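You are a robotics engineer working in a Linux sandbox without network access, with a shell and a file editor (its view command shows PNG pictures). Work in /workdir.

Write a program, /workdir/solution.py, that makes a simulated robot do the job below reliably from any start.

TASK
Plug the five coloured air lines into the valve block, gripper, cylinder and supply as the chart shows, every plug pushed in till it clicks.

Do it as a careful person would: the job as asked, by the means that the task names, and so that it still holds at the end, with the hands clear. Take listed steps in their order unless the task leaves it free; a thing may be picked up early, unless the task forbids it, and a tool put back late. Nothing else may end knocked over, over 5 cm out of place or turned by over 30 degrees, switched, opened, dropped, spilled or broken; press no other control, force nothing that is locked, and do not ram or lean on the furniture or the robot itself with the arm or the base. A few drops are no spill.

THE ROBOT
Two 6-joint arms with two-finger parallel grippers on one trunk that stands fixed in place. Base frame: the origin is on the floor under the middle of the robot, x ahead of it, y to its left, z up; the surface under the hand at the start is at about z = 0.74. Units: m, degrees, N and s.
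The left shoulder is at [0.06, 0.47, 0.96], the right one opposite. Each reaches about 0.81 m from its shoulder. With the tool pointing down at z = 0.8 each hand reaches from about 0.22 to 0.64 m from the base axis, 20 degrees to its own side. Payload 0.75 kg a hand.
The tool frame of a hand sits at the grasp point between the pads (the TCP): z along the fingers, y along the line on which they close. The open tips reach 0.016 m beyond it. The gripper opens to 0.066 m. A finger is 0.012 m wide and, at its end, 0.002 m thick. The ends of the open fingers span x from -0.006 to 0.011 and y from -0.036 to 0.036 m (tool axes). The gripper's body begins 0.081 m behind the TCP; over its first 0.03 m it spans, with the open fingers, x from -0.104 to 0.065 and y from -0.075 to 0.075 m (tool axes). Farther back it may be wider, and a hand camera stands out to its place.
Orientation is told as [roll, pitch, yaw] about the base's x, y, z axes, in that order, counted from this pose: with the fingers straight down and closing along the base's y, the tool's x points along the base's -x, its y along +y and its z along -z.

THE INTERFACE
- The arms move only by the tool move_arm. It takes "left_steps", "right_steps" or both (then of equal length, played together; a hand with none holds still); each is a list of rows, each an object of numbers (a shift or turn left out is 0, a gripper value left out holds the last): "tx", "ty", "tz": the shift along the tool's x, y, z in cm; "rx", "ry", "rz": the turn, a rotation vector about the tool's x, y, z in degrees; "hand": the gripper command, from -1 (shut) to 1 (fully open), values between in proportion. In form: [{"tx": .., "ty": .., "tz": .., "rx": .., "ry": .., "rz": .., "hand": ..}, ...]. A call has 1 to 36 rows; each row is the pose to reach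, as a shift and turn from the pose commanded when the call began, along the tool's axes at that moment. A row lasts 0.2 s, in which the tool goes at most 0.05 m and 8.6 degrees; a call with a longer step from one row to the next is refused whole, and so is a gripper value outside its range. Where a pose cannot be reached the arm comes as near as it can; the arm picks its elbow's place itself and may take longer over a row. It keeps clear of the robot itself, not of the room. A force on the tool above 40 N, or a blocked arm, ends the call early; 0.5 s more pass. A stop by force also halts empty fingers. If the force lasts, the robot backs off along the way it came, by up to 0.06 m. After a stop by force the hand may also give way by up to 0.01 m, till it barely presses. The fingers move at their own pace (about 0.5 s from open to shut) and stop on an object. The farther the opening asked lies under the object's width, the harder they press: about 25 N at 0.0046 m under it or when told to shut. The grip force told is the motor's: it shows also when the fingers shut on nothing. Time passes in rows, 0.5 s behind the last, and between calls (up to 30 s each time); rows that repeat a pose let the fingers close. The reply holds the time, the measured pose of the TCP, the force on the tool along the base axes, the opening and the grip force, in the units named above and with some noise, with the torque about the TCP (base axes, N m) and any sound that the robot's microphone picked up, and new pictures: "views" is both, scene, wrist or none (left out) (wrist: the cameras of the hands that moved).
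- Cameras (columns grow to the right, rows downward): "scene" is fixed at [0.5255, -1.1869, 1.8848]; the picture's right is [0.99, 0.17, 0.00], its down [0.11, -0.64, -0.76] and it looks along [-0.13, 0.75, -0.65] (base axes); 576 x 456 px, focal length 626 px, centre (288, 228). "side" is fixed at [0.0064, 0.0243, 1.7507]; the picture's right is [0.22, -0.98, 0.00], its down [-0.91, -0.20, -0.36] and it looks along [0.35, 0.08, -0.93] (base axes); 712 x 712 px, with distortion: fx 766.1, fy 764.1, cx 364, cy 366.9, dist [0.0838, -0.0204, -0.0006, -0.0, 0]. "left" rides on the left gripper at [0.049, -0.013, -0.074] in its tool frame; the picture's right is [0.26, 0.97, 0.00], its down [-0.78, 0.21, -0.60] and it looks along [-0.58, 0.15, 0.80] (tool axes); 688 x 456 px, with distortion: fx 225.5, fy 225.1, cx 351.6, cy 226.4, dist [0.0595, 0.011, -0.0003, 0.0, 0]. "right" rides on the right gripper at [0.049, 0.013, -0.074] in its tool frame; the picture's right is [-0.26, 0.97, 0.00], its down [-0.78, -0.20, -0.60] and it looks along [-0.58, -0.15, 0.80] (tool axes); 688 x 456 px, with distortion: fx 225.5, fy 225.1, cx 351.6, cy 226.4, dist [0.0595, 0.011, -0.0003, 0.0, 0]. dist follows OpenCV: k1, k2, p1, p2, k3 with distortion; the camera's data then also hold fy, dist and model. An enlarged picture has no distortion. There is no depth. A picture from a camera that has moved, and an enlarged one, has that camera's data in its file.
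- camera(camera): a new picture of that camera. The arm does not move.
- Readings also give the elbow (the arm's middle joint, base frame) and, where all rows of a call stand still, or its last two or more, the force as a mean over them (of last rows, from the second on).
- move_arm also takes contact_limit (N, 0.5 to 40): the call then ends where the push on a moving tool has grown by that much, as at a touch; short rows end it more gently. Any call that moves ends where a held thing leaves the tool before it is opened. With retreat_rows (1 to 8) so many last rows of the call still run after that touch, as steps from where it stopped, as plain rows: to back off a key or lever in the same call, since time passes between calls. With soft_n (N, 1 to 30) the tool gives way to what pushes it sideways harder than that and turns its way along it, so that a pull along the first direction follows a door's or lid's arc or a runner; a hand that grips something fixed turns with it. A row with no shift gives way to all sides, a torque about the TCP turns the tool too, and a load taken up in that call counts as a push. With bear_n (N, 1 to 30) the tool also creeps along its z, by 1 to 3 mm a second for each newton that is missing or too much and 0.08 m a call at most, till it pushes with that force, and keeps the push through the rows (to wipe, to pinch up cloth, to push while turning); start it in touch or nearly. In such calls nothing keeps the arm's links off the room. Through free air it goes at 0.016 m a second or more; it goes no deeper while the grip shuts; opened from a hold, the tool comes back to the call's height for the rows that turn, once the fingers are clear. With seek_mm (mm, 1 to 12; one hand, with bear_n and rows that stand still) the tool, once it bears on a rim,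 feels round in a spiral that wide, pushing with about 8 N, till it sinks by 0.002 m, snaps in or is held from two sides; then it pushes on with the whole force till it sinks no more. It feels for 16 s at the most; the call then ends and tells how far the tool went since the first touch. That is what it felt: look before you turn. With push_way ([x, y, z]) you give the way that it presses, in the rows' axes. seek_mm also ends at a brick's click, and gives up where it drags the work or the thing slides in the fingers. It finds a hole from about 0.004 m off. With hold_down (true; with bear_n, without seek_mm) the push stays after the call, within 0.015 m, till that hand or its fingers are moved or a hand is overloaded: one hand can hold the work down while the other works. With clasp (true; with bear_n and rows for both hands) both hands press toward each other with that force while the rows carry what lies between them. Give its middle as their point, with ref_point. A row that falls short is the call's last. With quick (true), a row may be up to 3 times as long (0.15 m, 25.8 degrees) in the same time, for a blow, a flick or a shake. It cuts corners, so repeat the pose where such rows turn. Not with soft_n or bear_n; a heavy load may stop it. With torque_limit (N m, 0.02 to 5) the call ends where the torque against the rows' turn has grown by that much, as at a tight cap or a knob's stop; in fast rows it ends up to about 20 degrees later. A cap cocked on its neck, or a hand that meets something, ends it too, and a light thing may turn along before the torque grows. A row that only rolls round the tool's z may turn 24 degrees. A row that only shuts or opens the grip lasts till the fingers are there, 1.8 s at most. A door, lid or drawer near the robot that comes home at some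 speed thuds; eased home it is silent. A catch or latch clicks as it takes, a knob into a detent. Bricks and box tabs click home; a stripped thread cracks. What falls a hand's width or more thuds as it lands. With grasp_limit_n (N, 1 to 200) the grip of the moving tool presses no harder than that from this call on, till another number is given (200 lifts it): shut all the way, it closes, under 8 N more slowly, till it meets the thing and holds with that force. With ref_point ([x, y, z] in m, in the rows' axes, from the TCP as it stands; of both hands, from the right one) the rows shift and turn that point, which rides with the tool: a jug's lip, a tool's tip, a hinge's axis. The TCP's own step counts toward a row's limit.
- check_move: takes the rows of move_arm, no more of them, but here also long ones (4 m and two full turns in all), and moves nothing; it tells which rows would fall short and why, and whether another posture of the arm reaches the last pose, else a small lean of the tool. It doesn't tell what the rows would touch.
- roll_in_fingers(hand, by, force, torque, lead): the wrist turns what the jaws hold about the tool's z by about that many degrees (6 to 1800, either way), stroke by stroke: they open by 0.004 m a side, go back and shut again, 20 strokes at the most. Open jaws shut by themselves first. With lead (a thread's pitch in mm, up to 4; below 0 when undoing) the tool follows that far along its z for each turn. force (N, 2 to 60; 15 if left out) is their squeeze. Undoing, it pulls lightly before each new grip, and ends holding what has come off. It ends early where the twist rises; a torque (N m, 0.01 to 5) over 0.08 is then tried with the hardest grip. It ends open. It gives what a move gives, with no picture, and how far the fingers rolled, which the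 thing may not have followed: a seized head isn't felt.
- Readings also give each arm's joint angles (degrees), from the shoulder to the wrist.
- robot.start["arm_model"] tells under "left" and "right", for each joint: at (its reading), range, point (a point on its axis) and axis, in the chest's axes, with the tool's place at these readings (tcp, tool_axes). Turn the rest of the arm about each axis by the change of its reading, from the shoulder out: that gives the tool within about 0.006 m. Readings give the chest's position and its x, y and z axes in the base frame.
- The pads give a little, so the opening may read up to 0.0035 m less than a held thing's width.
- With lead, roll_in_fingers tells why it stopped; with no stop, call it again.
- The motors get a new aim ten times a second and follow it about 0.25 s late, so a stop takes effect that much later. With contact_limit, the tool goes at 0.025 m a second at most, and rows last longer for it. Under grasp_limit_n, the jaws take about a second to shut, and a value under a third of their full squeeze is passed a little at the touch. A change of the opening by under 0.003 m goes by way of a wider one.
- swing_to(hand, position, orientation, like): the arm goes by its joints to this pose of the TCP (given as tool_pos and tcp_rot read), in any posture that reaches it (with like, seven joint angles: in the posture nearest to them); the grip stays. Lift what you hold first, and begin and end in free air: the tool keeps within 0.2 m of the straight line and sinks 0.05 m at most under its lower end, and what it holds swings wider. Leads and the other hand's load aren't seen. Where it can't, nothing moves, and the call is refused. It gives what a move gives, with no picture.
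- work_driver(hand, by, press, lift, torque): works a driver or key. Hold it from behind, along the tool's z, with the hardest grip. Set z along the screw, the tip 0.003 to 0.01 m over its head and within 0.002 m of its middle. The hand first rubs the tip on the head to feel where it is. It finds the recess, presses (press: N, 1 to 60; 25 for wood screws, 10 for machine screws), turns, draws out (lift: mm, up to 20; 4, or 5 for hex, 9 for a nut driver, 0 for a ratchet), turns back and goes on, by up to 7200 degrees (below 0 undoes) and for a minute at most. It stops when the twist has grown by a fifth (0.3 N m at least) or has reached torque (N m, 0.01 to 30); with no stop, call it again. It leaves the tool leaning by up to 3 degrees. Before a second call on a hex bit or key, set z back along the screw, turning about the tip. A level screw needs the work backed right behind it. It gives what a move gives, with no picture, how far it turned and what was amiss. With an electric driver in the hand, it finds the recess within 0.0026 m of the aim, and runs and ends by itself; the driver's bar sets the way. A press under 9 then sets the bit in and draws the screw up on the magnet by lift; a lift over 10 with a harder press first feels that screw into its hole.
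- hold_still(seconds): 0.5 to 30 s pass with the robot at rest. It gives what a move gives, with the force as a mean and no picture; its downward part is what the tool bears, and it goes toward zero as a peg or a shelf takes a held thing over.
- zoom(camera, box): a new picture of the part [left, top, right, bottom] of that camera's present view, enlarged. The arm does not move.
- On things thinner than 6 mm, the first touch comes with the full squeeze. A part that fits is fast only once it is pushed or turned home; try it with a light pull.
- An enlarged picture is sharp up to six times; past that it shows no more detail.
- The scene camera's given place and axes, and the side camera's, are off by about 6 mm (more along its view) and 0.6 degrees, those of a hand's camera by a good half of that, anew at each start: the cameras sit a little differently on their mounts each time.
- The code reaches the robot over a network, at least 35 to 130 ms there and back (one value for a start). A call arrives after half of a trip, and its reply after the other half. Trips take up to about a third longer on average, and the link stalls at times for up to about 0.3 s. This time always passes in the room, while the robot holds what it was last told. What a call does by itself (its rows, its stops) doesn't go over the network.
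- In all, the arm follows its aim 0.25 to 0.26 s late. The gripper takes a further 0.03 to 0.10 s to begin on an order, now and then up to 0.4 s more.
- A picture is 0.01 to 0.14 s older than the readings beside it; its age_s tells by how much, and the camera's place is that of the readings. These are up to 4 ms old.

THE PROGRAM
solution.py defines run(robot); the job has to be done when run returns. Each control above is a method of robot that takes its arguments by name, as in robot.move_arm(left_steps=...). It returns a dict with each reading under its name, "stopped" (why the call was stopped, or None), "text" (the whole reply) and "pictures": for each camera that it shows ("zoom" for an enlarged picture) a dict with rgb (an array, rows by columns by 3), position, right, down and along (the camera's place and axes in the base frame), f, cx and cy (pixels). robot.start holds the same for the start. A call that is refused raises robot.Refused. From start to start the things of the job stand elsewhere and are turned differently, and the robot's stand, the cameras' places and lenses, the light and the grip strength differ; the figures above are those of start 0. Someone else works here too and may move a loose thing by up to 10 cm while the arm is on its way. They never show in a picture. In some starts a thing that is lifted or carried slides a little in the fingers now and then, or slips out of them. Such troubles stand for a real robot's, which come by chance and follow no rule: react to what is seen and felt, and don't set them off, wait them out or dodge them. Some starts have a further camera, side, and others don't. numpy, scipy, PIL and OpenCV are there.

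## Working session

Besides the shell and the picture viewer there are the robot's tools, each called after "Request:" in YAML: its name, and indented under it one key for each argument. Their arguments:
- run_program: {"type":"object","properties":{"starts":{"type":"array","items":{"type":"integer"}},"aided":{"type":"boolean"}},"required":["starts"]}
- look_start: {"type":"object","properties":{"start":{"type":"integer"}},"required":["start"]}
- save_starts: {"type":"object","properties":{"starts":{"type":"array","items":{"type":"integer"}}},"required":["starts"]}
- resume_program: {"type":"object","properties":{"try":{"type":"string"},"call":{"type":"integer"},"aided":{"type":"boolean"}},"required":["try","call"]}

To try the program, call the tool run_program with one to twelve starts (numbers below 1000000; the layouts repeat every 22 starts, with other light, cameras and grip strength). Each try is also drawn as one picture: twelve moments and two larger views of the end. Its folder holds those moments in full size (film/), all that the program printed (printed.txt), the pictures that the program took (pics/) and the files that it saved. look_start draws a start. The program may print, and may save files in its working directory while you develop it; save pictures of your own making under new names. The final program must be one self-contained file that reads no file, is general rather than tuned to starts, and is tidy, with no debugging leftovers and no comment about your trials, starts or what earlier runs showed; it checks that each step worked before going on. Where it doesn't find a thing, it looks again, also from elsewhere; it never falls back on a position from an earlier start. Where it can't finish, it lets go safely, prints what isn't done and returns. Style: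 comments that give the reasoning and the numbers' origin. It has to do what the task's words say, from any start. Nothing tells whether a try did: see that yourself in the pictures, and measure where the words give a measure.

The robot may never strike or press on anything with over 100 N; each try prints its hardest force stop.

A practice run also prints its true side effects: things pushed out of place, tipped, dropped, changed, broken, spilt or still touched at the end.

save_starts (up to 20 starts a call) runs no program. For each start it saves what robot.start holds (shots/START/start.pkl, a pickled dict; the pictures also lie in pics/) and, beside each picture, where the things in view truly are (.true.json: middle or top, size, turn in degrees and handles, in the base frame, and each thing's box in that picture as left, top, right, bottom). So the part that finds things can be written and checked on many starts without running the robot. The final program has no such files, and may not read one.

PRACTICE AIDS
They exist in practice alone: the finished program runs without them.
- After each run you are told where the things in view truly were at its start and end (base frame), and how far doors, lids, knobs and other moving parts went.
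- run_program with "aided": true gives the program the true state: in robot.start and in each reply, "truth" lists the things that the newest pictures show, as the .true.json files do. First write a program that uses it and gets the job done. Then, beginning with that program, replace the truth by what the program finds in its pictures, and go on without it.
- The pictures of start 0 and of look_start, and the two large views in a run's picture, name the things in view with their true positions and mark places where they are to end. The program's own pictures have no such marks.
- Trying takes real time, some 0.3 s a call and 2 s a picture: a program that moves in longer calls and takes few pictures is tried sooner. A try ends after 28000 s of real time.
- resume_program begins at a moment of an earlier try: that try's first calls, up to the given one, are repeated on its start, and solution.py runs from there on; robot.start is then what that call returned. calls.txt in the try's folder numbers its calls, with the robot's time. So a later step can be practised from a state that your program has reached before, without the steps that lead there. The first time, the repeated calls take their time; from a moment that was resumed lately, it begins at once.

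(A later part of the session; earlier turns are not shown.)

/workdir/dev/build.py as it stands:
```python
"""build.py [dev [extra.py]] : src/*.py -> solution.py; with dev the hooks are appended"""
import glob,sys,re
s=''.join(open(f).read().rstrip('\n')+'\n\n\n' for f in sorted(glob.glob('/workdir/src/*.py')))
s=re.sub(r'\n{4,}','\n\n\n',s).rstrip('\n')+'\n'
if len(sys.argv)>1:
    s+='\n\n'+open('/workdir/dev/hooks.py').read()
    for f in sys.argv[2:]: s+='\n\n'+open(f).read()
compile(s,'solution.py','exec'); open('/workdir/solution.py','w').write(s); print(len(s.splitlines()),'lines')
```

Request:
run_program:
  starts: [228,230,232,233,234,235,236,237,238,239,240,241]

```text
start 228: the program ran to its end; ended at 589 s after 435 calls; force stops 0; side effects: none; picture: runs/034_start228/film.png
truly, at the start (base frame, m): red air line middle [0.33, -0.054, 0.743]; red hose plug middle [0.325, 0.183, 0.747], turned -5.0 degrees; red hose plug middle [0.334, -0.291, 0.747], turned -6.0 degrees; blue air line middle [0.37, 0.185, 0.744]; blue hose plug middle [0.395, 0.42, 0.747], turned -16.0 degrees; blue hose plug middle [0.341, -0.051, 0.747], turned -29.0 degrees; yellow air line middle [0.356, 0.05, 0.743]; yellow hose plug middle [0.332, 0.286, 0.747], turned -4.0 degrees; yellow hose plug middle [0.373, -0.186, 0.747], turned -12.0 degrees; black air line middle [0.529, -0.033, 0.743]; black hose plug middle [0.541, 0.204, 0.747], turned -11.0 degrees; black hose plug middle [0.516, -0.27, 0.747], turned -11.0 degrees; green air line middle [0.463, 0.119, 0.743]; green hose plug middle [0.423, 0.352, 0.747], turned 2.0 degrees; green hose plug middle [0.504, -0.115, 0.747], turned 2.0 degrees; air line chart middle [0.757, 0.131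, 0.873], turned -96.0 degrees
truly, at the end (base frame, m): red air line middle [0.423, -0.15, 0.759]; red hose plug middle [0.539, -0.042, 0.78], turned 89.0 degrees; red hose plug middle [0.539, -0.255, 0.78], turned 154.0 degrees; blue air line middle [0.437, 0.112, 0.759]; blue hose plug middle [0.539, 0.168, 0.779], turned 19.0 degrees; blue hose plug middle [0.539, 0.083, 0.779], turned -110.0 degrees; yellow air line middle [0.44, 0.134, 0.757]; yellow hose plug middle [0.539, 0.29, 0.779], turned 12.0 degrees; yellow hose plug middle [0.539, 0.001, 0.78], turned -91.0 degrees; black air line middle [0.426, -0.168, 0.756]; black hose plug middle [0.539, -0.084, 0.779], turned 44.0 degrees; black hose plug middle [0.539, -0.195, 0.78], turned 88.0 degrees; green air line middle [0.471, 0.08, 0.764]; green hose plug middle [0.539, 0.212, 0.779], turned -87.0 degrees; green hose plug middle [0.538, 0.041, 0.78], turned -86.0 degrees; model forearm middle [0.491, -0.594, 0.922], turned to 120.0 degrees (shut 0.0, open 120.0)
truly, parts that move: model forearm turns from 0 (shut) to 120 (open) degrees: 120 at the start, 120 to 120 on the way, 120 at the end
All ten plugs have clicked in.

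start 230: the program ran to its end; ended at 616 s after 447 calls; force stops 0; side effects: none; picture: runs/034_start230/film.png
truly, at the start (base frame, m): red air line middle [0.251, -0.055, 0.744]; red hose plug middle [0.262, 0.179, 0.747], turned -95.0 degrees; red hose plug middle [0.26, -0.291, 0.747], turned -11.0 degrees; blue air line middle [0.254, 0.027, 0.743]; blue hose plug middle [0.229, 0.261, 0.747], turned -12.0 degrees; blue hose plug middle [0.279, -0.207, 0.747], turned -7.0 degrees; yellow air line middle [0.401, 0.131, 0.743]; yellow hose plug middle [0.368, 0.365, 0.747], turned -8.0 degrees; yellow hose plug middle [0.442, -0.102, 0.747], turned 3.0 degrees; black air line middle [0.464, 0.001, 0.743]; black hose plug middle [0.454, 0.238, 0.747], turned 16.0 degrees; black hose plug middle [0.472, -0.236, 0.747], turned -2.0 degrees; green air line middle [0.414, 0.032, 0.745]; green hose plug middle [0.484, 0.254, 0.748], turned -110.0 degrees; green hose plug middle [0.405, -0.2, 0.747], turned -6.0 degrees; air line chart middle [0.685, -0.031, 0.873], turned -89.0 degrees
truly, at the end (base frame, m): red air line middle [0.373, -0.103, 0.759]; red hose plug middle [0.489, 0.008, 0.779], turned -86.0 degrees; red hose plug middle [0.488, -0.205, 0.78], turned 148.0 degrees; blue air line middle [0.371, 0.149, 0.759]; blue hose plug middle [0.489, 0.218, 0.779], turned -83.0 degrees; blue hose plug middle [0.489, 0.133, 0.78], turned 103.0 degrees; yellow air line middle [0.391, 0.189, 0.756]; yellow hose plug middle [0.489, 0.34, 0.779], turned -87.0 degrees; yellow hose plug middle [0.489, 0.049, 0.78], turned -89.0 degrees; black air line middle [0.371, -0.096, 0.759]; black hose plug middle [0.489, -0.034, 0.78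], turned 90.0 degrees; black hose plug middle [0.488, -0.145, 0.78], turned 91.0 degrees; green air line middle [0.37, 0.172, 0.757]; green hose plug middle [0.489, 0.262, 0.779], turned 84.0 degrees; green hose plug middle [0.489, 0.092, 0.78], turned 100.0 degrees; model forearm middle [0.441, -0.544, 0.922], turned to 120.0 degrees (shut 0.0, open 120.0)
truly, parts that move: model forearm turns from 0 (shut) to 120 (open) degrees: 120 at the start, 120 to 120 on the way, 120 at the end
All ten plugs have clicked in.

start 232: the program ran to its end; ended at 658 s after 464 calls; force stops 0; side effects: none; picture: runs/034_start232/film.png
truly, at the start (base frame, m): red air line middle [0.297, 0.005, 0.743]; red hose plug middle [0.289, 0.242, 0.747], turned -7.0 degrees; red hose plug middle [0.305, -0.232, 0.747], turned -7.0 degrees; blue air line middle [0.358, 0.13, 0.743]; blue hose plug middle [0.372, 0.366, 0.747], turned -12.0 degrees; blue hose plug middle [0.342, -0.107, 0.747], turned -12.0 degrees; yellow air line middle [0.471, 0.181, 0.743]; yellow hose plug middle [0.497, 0.416, 0.747], turned -19.0 degrees; yellow hose plug middle [0.437, -0.053, 0.747], turned -18.0 degrees; black air line middle [0.479, -0.026, 0.744]; black hose plug middle [0.431, 0.202, 0.747], turned -66.0 degrees; black hose plug middle [0.498, -0.261, 0.747], turned 4.0 degrees; green air line middle [0.515, 0.036, 0.744]; green hose plug middle [0.544, 0.272, 0.747], turned 173.0 degrees; green hose plug middle [0.523, -0.199, 0.747], turned 9.0 degrees; snap-on finger middle [0.457, 0.566, 0.764], turned -96.0 degrees
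truly, at the end (base frame, m): red air line middle [0.424, -0.095, 0.76]; red hose plug middle [0.539, 0.009, 0.779], turned -76.0 degrees; red hose plug middle [0.539, -0.205, 0.781], turned 32.0 degrees; blue air line middle [0.418, 0.184, 0.758]; blue hose plug middle [0.539, 0.218, 0.779], turned 31.0 degrees; blue hose plug middle [0.539, 0.134, 0.779], turned 118.0 degrees; yellow air line middle [0.44, 0.188, 0.756]; yellow hose plug middle [0.539, 0.339, 0.779], turned 63.0 degrees; yellow hose plug middle [0.538, 0.05, 0.78], turned 83.0 degrees; black air line middle [0.423, -0.113, 0.758]; black hose plug middle [0.539, -0.034, 0.78], turned 93.0 degrees; black hose plug middle [0.539, -0.145, 0.78], turned 95.0 degrees; green air line middle [0.421, 0.176, 0.759]; green hose plug middle [0.539, 0.262, 0.78], turned 90.0 degrees; green hose plug middle [0.539, 0.092, 0.78], turned 90.0 degrees; model forearm middle [0.492, -0.544, 0.922], turned to 120.0 degrees (shut 0.0, open 120.0)
truly, parts that move: model forearm turns from 0 (shut) to 120 (open) degrees: 120 at the start, 120 to 120 on the way, 120 at the end
All ten plugs have clicked in.

start 233: the program ran to its end; ended at 840 s after 612 calls; force stops 0; side effects: none; picture: runs/034_start233/film.png
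truly, at the start (base frame, m): red air line middle [0.303, -0.065, 0.743]; red hose plug middle [0.314, 0.172, 0.747], turned -12.0 degrees; red hose plug middle [0.292, -0.302, 0.747], turned -10.0 degrees; blue air line middle [0.352, 0.124, 0.743]; blue hose plug middle [0.414, 0.353, 0.747], turned -23.0 degrees; blue hose plug middle [0.288, -0.105, 0.747], turned -104.0 degrees; yellow air line middle [0.523, -0.052, 0.743]; yellow hose plug middle [0.542, 0.184, 0.747], turned -13.0 degrees; yellow hose plug middle [0.496, -0.287, 0.747], turned -11.0 degrees; black air line middle [0.479, -0.044, 0.744]; black hose plug middle [0.411, 0.183, 0.747], turned 6.0 degrees; black hose plug middle [0.543, -0.272, 0.747], turned -5.0 degrees; green air line middle [0.487, 0.055, 0.744]; green hose plug middle [0.492, 0.292, 0.747], turned -10.0 degrees; green hose plug middle [0.469, -0.182, 0.747], turned -98.0 degrees
truly, at the end (base frame, m): red air line middle [0.424, -0.148, 0.759]; red hose plug middle [0.539, -0.043, 0.78], turned 97.0 degrees; red hose plug middle [0.538, -0.255, 0.78], turned -173.0 degrees; blue air line middle [0.418, 0.128, 0.762]; blue hose plug middle [0.539, 0.168, 0.78], turned -42.0 degrees; blue hose plug middle [0.539, 0.084, 0.78], turned 87.0 degrees; yellow air line middle [0.442, 0.139, 0.756]; yellow hose plug middle [0.539, 0.29, 0.779], turned -88.0 degrees; yellow hose plug middle [0.539, 0.0, 0.78], turned -91.0 degrees; black air line middle [0.421, -0.157, 0.76]; black hose plug middle [0.539, -0.084, 0.78], turned 91.0 degrees; black hose plug middle [0.539, -0.195, 0.781], turned 90.0 degrees; green air line middle [0.451, 0.16, 0.761]; green hose plug middle [0.539, 0.212, 0.78], turned 60.0 degrees; green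 hose plug middle [0.539, 0.041, 0.78], turned -90.0 degrees; model forearm middle [0.491, -0.594, 0.922], turned to 120.0 degrees (shut 0.0, open 120.0)
truly, parts that move: model forearm turns from 0 (shut) to 120 (open) degrees: 120 at the start, 120 to 120 on the way, 120 at the end
Trying again, as the black hose is not where it was seen.
Trying again, as the fingers did not close on the black hose alone.
Trying again, as the fingers did not close on the black hose alone.
All ten plugs have clicked in.

start 234: the program ran to its end; ended at 593 s after 426 calls; force stops 0; side effects: none; picture: runs/034_start234/film.png
truly, at the start (base frame, m): red air line middle [0.249, -0.028, 0.743]; red hose plug middle [0.245, 0.21, 0.747], turned -6.0 degrees; red hose plug middle [0.253, -0.265, 0.747], turned -6.0 degrees; blue air line middle [0.28, 0.078, 0.743]; blue hose plug middle [0.307, 0.314, 0.747], turned -12.0 degrees; blue hose plug middle [0.242, -0.156, 0.747], turned -103.0 degrees; yellow air line middle [0.358, 0.048, 0.744]; yellow hose plug middle [0.366, 0.285, 0.747], turned -11.0 degrees; yellow hose plug middle [0.35, -0.189, 0.747], turned -89.0 degrees; black air line middle [0.353, -0.097, 0.743]; black hose plug middle [0.386, 0.138, 0.747], turned -15.0 degrees; black hose plug middle [0.321, -0.332, 0.747], turned -14.0 degrees; green air line middle [0.444, 0.124, 0.743]; green hose plug middle [0.422, 0.361, 0.747], turned -3.0 degrees; green hose plug middle [0.466, -0.112, 0.747], turned -3.0 degrees; model finger middle [0.355, -0.5, 0.769], turned -90.0 degrees
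truly, at the end (base frame, m): red air line middle [0.374, -0.146, 0.761]; red hose plug middle [0.489, -0.042, 0.78], turned 163.0 degrees; red hose plug middle [0.489, -0.255, 0.78], turned -81.0 degrees; blue air line middle [0.368, 0.131, 0.759]; blue hose plug middle [0.489, 0.168, 0.78], turned 54.0 degrees; blue hose plug middle [0.489, 0.084, 0.78], turned -80.0 degrees; yellow air line middle [0.389, 0.141, 0.76]; yellow hose plug middle [0.489, 0.29, 0.78], turned -75.0 degrees; yellow hose plug middle [0.489, 0.0, 0.781], turned -77.0 degrees; black air line middle [0.369, -0.144, 0.757]; black hose plug middle [0.489, -0.084, 0.78], turned -37.0 degrees; black hose plug middle [0.489, -0.195, 0.78], turned 162.0 degrees; green air line middle [0.417, 0.1, 0.757]; green hose plug middle [0.489, 0.212, 0.78], turned 159.0 degrees; green hose plug middle [0.489, 0.042, 0.78], turned -88.0 degrees; model forearm middle [0.441, -0.594, 0.922], turned to 120.0 degrees (shut 0.0, open 120.0)
truly, parts that move: model forearm turns from 0 (shut) to 120 (open) degrees: 120 at the start, 120 to 120 on the way, 120 at the end
All ten plugs have clicked in.

start 235: the program ran to its end; ended at 665 s after 496 calls; force stops 0; side effects: none; picture: runs/034_start235/film.png
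truly, at the start (base frame, m): red air line middle [0.296, -0.003, 0.743]; red hose plug middle [0.287, 0.226, 0.747], turned -23.0 degrees; red hose plug middle [0.323, -0.233, 0.747], turned -10.0 degrees; blue air line middle [0.308, 0.149, 0.744]; blue hose plug middle [0.316, 0.385, 0.747], turned -10.0 degrees; blue hose plug middle [0.278, -0.086, 0.747], turned -100.0 degrees; yellow air line middle [0.479, 0.206, 0.744]; yellow hose plug middle [0.417, 0.435, 0.747], turned 12.0 degrees; yellow hose plug middle [0.549, -0.02, 0.747], turned -68.0 degrees; black air line middle [0.443, 0.041, 0.743]; black hose plug middle [0.441, 0.278, 0.747], turned -7.0 degrees; black hose plug middle [0.446, -0.196, 0.747], turned -7.0 degrees; green air line middle [0.533, 0.142, 0.743]; green hose plug middle [0.547, 0.378, 0.747], turned -10.0 degrees; green hose plug middle [0.517, -0.094, 0.747], turned 2.0 degrees
truly, at the end (base frame, m): red air line middle [0.423, -0.049, 0.759]; red hose plug middle [0.539, 0.058, 0.779], turned -73.0 degrees; red hose plug middle [0.539, -0.155, 0.78], turned 158.0 degrees; blue air line middle [0.418, 0.223, 0.758]; blue hose plug middle [0.539, 0.268, 0.779], turned -9.0 degrees; blue hose plug middle [0.539, 0.184, 0.78], turned -102.0 degrees; yellow air line middle [0.438, 0.244, 0.758]; yellow hose plug middle [0.538, 0.39, 0.78], turned -54.0 degrees; yellow hose plug middle [0.539, 0.1, 0.78], turned -90.0 degrees; black air line middle [0.422, -0.038, 0.759]; black hose plug middle [0.539, 0.016, 0.779], turned 86.0 degrees; black hose plug middle [0.539, -0.095, 0.78], turned 90.0 degrees; green air line middle [0.442, 0.229, 0.754]; green hose plug middle [0.539, 0.311, 0.779], turned 90.0 degrees; green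 hose plug middle [0.539, 0.142, 0.78], turned 91.0 degrees; model forearm middle [0.491, -0.494, 0.922], turned to 120.0 degrees (shut 0.0, open 120.0)
truly, parts that move: model forearm turns from 0 (shut) to 120 (open) degrees: 120 at the start, 120 to 120 on the way, 120 at the end
All ten plugs have clicked in.

start 236: the program ran to its end; ended at 749 s after 525 calls; force stops 0; side effects: none; picture: runs/034_start236/film.png
truly, at the start (base frame, m): red air line middle [0.298, -0.028, 0.743]; red hose plug middle [0.316, 0.208, 0.747], turned -10.0 degrees; red hose plug middle [0.28, -0.265, 0.747], turned -10.0 degrees; blue air line middle [0.355, 0.222, 0.743]; blue hose plug middle [0.387, 0.448, 0.747], turned -5.0 degrees; blue hose plug middle [0.226, 0.054, 0.727], turned -162.0 degrees; yellow air line middle [0.331, -0.029, 0.745]; yellow hose plug middle [0.348, 0.205, 0.747], turned -107.0 degrees; yellow hose plug middle [0.334, -0.265, 0.747], turned -8.0 degrees; black air line middle [0.514, 0.117, 0.744]; black hose plug middle [0.52, 0.349, 0.747], turned 1.0 degrees; black hose plug middle [0.497, -0.115, 0.747], turned 3.0 degrees; green air line middle [0.49, 0.206, 0.743]; green hose plug middle [0.474, 0.442, 0.747], turned 0.0 degrees; green hose plug middle [0.524, -0.028, 0.747], turned 7.0 degrees; finger tip middle [0.387, 0.565, 0.749], turned -100.0 degrees
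truly, at the end (base frame, m): red air line middle [0.424, -0.095, 0.759]; red hose plug middle [0.539, 0.009, 0.78], turned -98.0 degrees; red hose plug middle [0.539, -0.205, 0.78], turned -147.0 degrees; blue air line middle [0.427, 0.157, 0.757]; blue hose plug middle [0.539, 0.218, 0.78], turned -46.0 degrees; blue hose plug middle [0.538, 0.133, 0.78], turned 70.0 degrees; yellow air line middle [0.442, 0.193, 0.761]; yellow hose plug middle [0.539, 0.34, 0.78], turned 89.0 degrees; yellow hose plug middle [0.539, 0.05, 0.779], turned -91.0 degrees; black air line middle [0.43, -0.121, 0.758]; black hose plug middle [0.539, -0.035, 0.78], turned 96.0 degrees; black hose plug middle [0.539, -0.145, 0.78], turned 142.0 degrees; green air line middle [0.427, 0.148, 0.754]; green hose plug middle [0.538, 0.262, 0.779], turned 33.0 degrees; green hose plug middle [0.539, 0.091, 0.779], turned 98.0 degrees; model forearm middle [0.492, -0.544, 0.922], turned to 120.0 degrees (shut 0.0, open 120.0)
truly, parts that move: model forearm turns from 0 (shut) to 120 (open) degrees: 120 at the start, 120 to 120 on the way, 120 at the end
All ten plugs have clicked in.

start 237: the program ran to its end; ended at 647 s after 486 calls; force stops 0; side effects: none; picture: runs/034_start237/film.png
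truly, at the start (base frame, m): red air line middle [0.336, -0.066, 0.743]; red hose plug middle [0.318, 0.171, 0.747], turned -4.0 degrees; red hose plug middle [0.354, -0.302, 0.747], turned -4.0 degrees; blue air line middle [0.438, 0.156, 0.743]; blue hose plug middle [0.382, 0.387, 0.747], turned 12.0 degrees; blue hose plug middle [0.491, -0.075, 0.747], turned 4.0 degrees; yellow air line middle [0.399, 0.043, 0.743]; yellow hose plug middle [0.423, 0.279, 0.747], turned -87.0 degrees; yellow hose plug middle [0.374, -0.193, 0.747], turned -12.0 degrees; black air line middle [0.527, -0.017, 0.744]; black hose plug middle [0.488, 0.21, 0.747], turned -70.0 degrees; black hose plug middle [0.516, -0.251, 0.747], turned -11.0 degrees; green air line middle [0.509, 0.104, 0.743]; green hose plug middle [0.551, 0.336, 0.747], turned -19.0 degrees; green hose plug middle [0.467, -0.129, 0.747], turned -15.0 degrees
truly, at the end (base frame, m): red air line middle [0.424, -0.146, 0.759]; red hose plug middle [0.538, -0.042, 0.78], turned 104.0 degrees; red hose plug middle [0.539, -0.255, 0.78], turned 149.0 degrees; blue air line middle [0.45, 0.133, 0.76]; blue hose plug middle [0.539, 0.168, 0.779], turned -91.0 degrees; blue hose plug middle [0.539, 0.084, 0.78], turned 76.0 degrees; yellow air line middle [0.438, 0.147, 0.758]; yellow hose plug middle [0.539, 0.29, 0.78], turned -179.0 degrees; yellow hose plug middle [0.539, 0.0, 0.78], turned -91.0 degrees; black air line middle [0.44, -0.193, 0.756]; black hose plug middle [0.539, -0.084, 0.779], turned 78.0 degrees; black hose plug middle [0.539, -0.196, 0.78], turned 96.0 degrees; green air line middle [0.478, 0.09, 0.756]; green hose plug middle [0.539, 0.212, 0.779], turned 89.0 degrees; green hose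 plug middle [0.539, 0.041, 0.78], turned -88.0 degrees; model forearm middle [0.491, -0.594, 0.922], turned to 120.0 degrees (shut 0.0, open 120.0)
truly, parts that move: model forearm turns from 0 (shut) to 120 (open) degrees: 120 at the start, 120 to 120 on the way, 120 at the end
All ten plugs have clicked in.

start 238: the program ran to its end; ended at 730 s after 533 calls; force stops 1, the hardest at 40 N; side effects: none; picture: runs/034_start238/film.png
truly, at the start (base frame, m): red air line middle [0.321, -0.05, 0.743]; red hose plug middle [0.285, 0.185, 0.747], turned 3.0 degrees; red hose plug middle [0.359, -0.284, 0.747], turned 5.0 degrees; blue air line middle [0.33, 0.039, 0.744]; blue hose plug middle [0.353, 0.275, 0.747], turned -6.0 degrees; blue hose plug middle [0.289, -0.194, 0.747], turned -6.0 degrees; yellow air line middle [0.521, 0.118, 0.744]; yellow hose plug middle [0.559, 0.352, 0.747], turned -14.0 degrees; yellow hose plug middle [0.495, -0.118, 0.752], turned -178.0 degrees; black air line middle [0.462, 0.05, 0.744]; black hose plug middle [0.417, 0.283, 0.747], turned 2.0 degrees; black hose plug middle [0.512, -0.182, 0.747], turned 96.0 degrees; green air line middle [0.498, -0.036, 0.743]; green hose plug middle [0.544, 0.195, 0.747], turned -15.0 degrees; green hose plug middle [0.449, -0.268, 0.747], turned -16.0 degrees; finger tip middle [0.387, 0.515, 0.749], turned -100.0 degrees
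truly, at the end (base frame, m): red air line middle [0.424, -0.146, 0.759]; red hose plug middle [0.539, -0.042, 0.78], turned 91.0 degrees; red hose plug middle [0.538, -0.255, 0.78], turned 177.0 degrees; blue air line middle [0.418, 0.126, 0.761]; blue hose plug middle [0.538, 0.168, 0.78], turned 43.0 degrees; blue hose plug middle [0.539, 0.084, 0.781], turned 87.0 degrees; yellow air line middle [0.439, 0.146, 0.756]; yellow hose plug middle [0.539, 0.29, 0.779], turned -90.0 degrees; yellow hose plug middle [0.538, 0.0, 0.78], turned -88.0 degrees; black air line middle [0.428, -0.176, 0.757]; black hose plug middle [0.538, -0.084, 0.78], turned 86.0 degrees; black hose plug middle [0.539, -0.195, 0.78], turned -133.0 degrees; green air line middle [0.475, 0.08, 0.763]; green hose plug middle [0.539, 0.212, 0.78], turned 90.0 degrees; green hose plug middle [0.538, 0.041, 0.78], turned -89.0 degrees; model forearm middle [0.491, -0.594, 0.922], turned to 120.0 degrees (shut 0.0, open 120.0)
truly, parts that move: model forearm turns from 0 (shut) to 120 (open) degrees: 120 at the start, 120 to 120 on the way, 120 at the end
Trying again, as the green plug is not where it was seen.
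Trying again, as the green plug is not where it was seen.
Trying again, as the fingers did not close on the green hose alone.
All ten plugs have clicked in.

start 239: the program ran to its end; ended at 720 s after 507 calls; force stops 0; side effects: none; picture: runs/034_start239/film.png
truly, at the start (base frame, m): red air line middle [0.344, -0.035, 0.743]; red hose plug middle [0.363, 0.202, 0.747], turned -13.0 degrees; red hose plug middle [0.325, -0.271, 0.747], turned -13.0 degrees; blue air line middle [0.483, 0.219, 0.744]; blue hose plug middle [0.434, 0.451, 0.747], turned 5.0 degrees; blue hose plug middle [0.543, -0.011, 0.747], turned -61.0 degrees; yellow air line middle [0.504, 0.012, 0.743]; yellow hose plug middle [0.503, 0.248, 0.747], turned -80.0 degrees; yellow hose plug middle [0.491, -0.224, 0.747], turned 9.0 degrees; black air line middle [0.475, -0.062, 0.745]; black hose plug middle [0.433, 0.171, 0.747], turned -170.0 degrees; black hose plug middle [0.547, -0.286, 0.747], turned 22.0 degrees; green air line middle [0.511, 0.216, 0.743]; green hose plug middle [0.572, 0.445, 0.747], turned -18.0 degrees; green hose plug middle [0.45, -0.014, 0.747], turned -28.0 degrees
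truly, at the end (base frame, m): red air line middle [0.424, -0.096, 0.759]; red hose plug middle [0.539, 0.008, 0.781], turned -101.0 degrees; red hose plug middle [0.539, -0.205, 0.78], turned 112.0 degrees; blue air line middle [0.442, 0.207, 0.758]; blue hose plug middle [0.539, 0.219, 0.78], turned 16.0 degrees; blue hose plug middle [0.539, 0.134, 0.781], turned -87.0 degrees; yellow air line middle [0.44, 0.19, 0.756]; yellow hose plug middle [0.539, 0.34, 0.78], turned 89.0 degrees; yellow hose plug middle [0.538, 0.049, 0.78], turned 92.0 degrees; black air line middle [0.437, -0.131, 0.761]; black hose plug middle [0.539, -0.034, 0.78], turned -90.0 degrees; black hose plug middle [0.539, -0.145, 0.78], turned -90.0 degrees; green air line middle [0.443, 0.141, 0.756]; green hose plug middle [0.539, 0.262, 0.78], turned -90.0 degrees; green hose plug middle [0.539, 0.091, 0.78], turned 31.0 degrees; model forearm middle [0.492, -0.544, 0.922], turned to 120.0 degrees (shut 0.0, open 120.0)
truly, parts that move: model forearm turns from 0 (shut) to 120 (open) degrees: 120 at the start, 120 to 120 on the way, 120 at the end
All ten plugs have clicked in.

start 240: the program ran to its end; ended at 581 s after 445 calls; force stops 0; side effects: none; picture: runs/034_start240/film.png
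truly, at the start (base frame, m): red air line middle [0.298, -0.076, 0.743]; red hose plug middle [0.28, 0.16, 0.747], turned -4.0 degrees; red hose plug middle [0.317, -0.313, 0.747], turned -4.0 degrees; blue air line middle [0.38, 0.085, 0.743]; blue hose plug middle [0.393, 0.322, 0.747], turned -8.0 degrees; blue hose plug middle [0.367, -0.152, 0.747], turned -7.0 degrees; yellow air line middle [0.359, -0.074, 0.743]; yellow hose plug middle [0.36, 0.164, 0.747], turned -6.0 degrees; yellow hose plug middle [0.362, -0.311, 0.747], turned -5.0 degrees; black air line middle [0.424, -0.023, 0.743]; black hose plug middle [0.422, 0.214, 0.747], turned -7.0 degrees; black hose plug middle [0.427, -0.261, 0.747], turned -7.0 degrees; green air line middle [0.461, 0.101, 0.743]; green hose plug middle [0.451, 0.338, 0.747], turned -5.0 degrees; green hose plug middle [0.473, -0.136, 0.747], turned -5.0 degrees; model finger middle [0.405, -0.5, 0.769], turned -90.0 degrees
truly, at the end (base frame, m): red air line middle [0.423, -0.147, 0.761]; red hose plug middle [0.539, -0.043, 0.781], turned 104.0 degrees; red hose plug middle [0.539, -0.255, 0.78], turned 16.0 degrees; blue air line middle [0.417, 0.13, 0.759]; blue hose plug middle [0.539, 0.168, 0.779], turned -18.0 degrees; blue hose plug middle [0.538, 0.084, 0.779], turned -166.0 degrees; yellow air line middle [0.437, 0.146, 0.761]; yellow hose plug middle [0.539, 0.29, 0.779], turned -84.0 degrees; yellow hose plug middle [0.539, 0.0, 0.78], turned -92.0 degrees; black air line middle [0.426, -0.168, 0.758]; black hose plug middle [0.538, -0.085, 0.78], turned -135.0 degrees; black hose plug middle [0.539, -0.195, 0.78], turned 99.0 degrees; green air line middle [0.423, 0.108, 0.756]; green hose plug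 middle [0.539, 0.212, 0.779], turned -37.0 degrees; green hose plug middle [0.539, 0.043, 0.78], turned -92.0 degrees; model forearm middle [0.491, -0.594, 0.922], turned to 120.0 degrees (shut 0.0, open 120.0)
truly, parts that move: model forearm turns from 0 (shut) to 120 (open) degrees: 120 at the start, 120 to 120 on the way, 120 at the end
All ten plugs have clicked in.

start 241: the program ran to its end; ended at 728 s after 508 calls; force stops 0; side effects: none; picture: runs/034_start241/film.png
truly, at the start (base frame, m): red air line middle [0.289, -0.088, 0.743]; red hose plug middle [0.252, 0.146, 0.747], turned 4.0 degrees; red hose plug middle [0.321, -0.324, 0.747], turned 2.0 degrees; blue air line middle [0.327, 0.019, 0.743]; blue hose plug middle [0.348, 0.254, 0.747], turned -16.0 degrees; blue hose plug middle [0.324, -0.218, 0.747], turned -5.0 degrees; yellow air line middle [0.467, -0.017, 0.744]; yellow hose plug middle [0.481, 0.219, 0.747], turned -14.0 degrees; yellow hose plug middle [0.437, -0.252, 0.747], turned -22.0 degrees; black air line middle [0.366, 0.036, 0.743]; black hose plug middle [0.366, 0.273, 0.747], turned -8.0 degrees; black hose plug middle [0.366, -0.201, 0.747], turned -8.0 degrees; green air line middle [0.442, -0.075, 0.743]; green hose plug middle [0.409, 0.159, 0.747], turned -7.0 degrees; green hose plug middle [0.481, -0.308, 0.747], turned -5.0 degrees; air line chart middle [0.699, -0.016, 0.873], turned -93.0 degrees
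truly, at the end (base frame, m): red air line middle [0.373, -0.145, 0.759]; red hose plug middle [0.489, -0.042, 0.78], turned -37.0 degrees; red hose plug middle [0.489, -0.255, 0.78], turned -167.0 degrees; blue air line middle [0.368, 0.125, 0.758]; blue hose plug middle [0.489, 0.168, 0.779], turned -28.0 degrees; blue hose plug middle [0.488, 0.083, 0.78], turned -87.0 degrees; yellow air line middle [0.388, 0.143, 0.759]; yellow hose plug middle [0.489, 0.29, 0.779], turned -88.0 degrees; yellow hose plug middle [0.489, 0.0, 0.78], turned -106.0 degrees; black air line middle [0.376, -0.122, 0.76]; black hose plug middle [0.489, -0.084, 0.78], turned 90.0 degrees; black hose plug middle [0.489, -0.195, 0.78], turned 90.0 degrees; green air line middle [0.38, 0.094, 0.756]; green hose plug middle [0.488, 0.212, 0.779], turned -3.0 degrees; green hose plug middle [0.489, 0.041, 0.779], turned -89.0 degrees; model forearm middle [0.442, -0.594, 0.922], turned to 120.0 degrees (shut 0.0, open 120.0)
truly, parts that move: model forearm turns from 0 (shut) to 120 (open) degrees: 120 at the start, 120 to 120 on the way, 120 at the end
All ten plugs have clicked in.
```

```bash
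cd /workdir; cp solution.py bak/013/solution.py; python3 dev/build.py dev
```

```text
1904 lines
```

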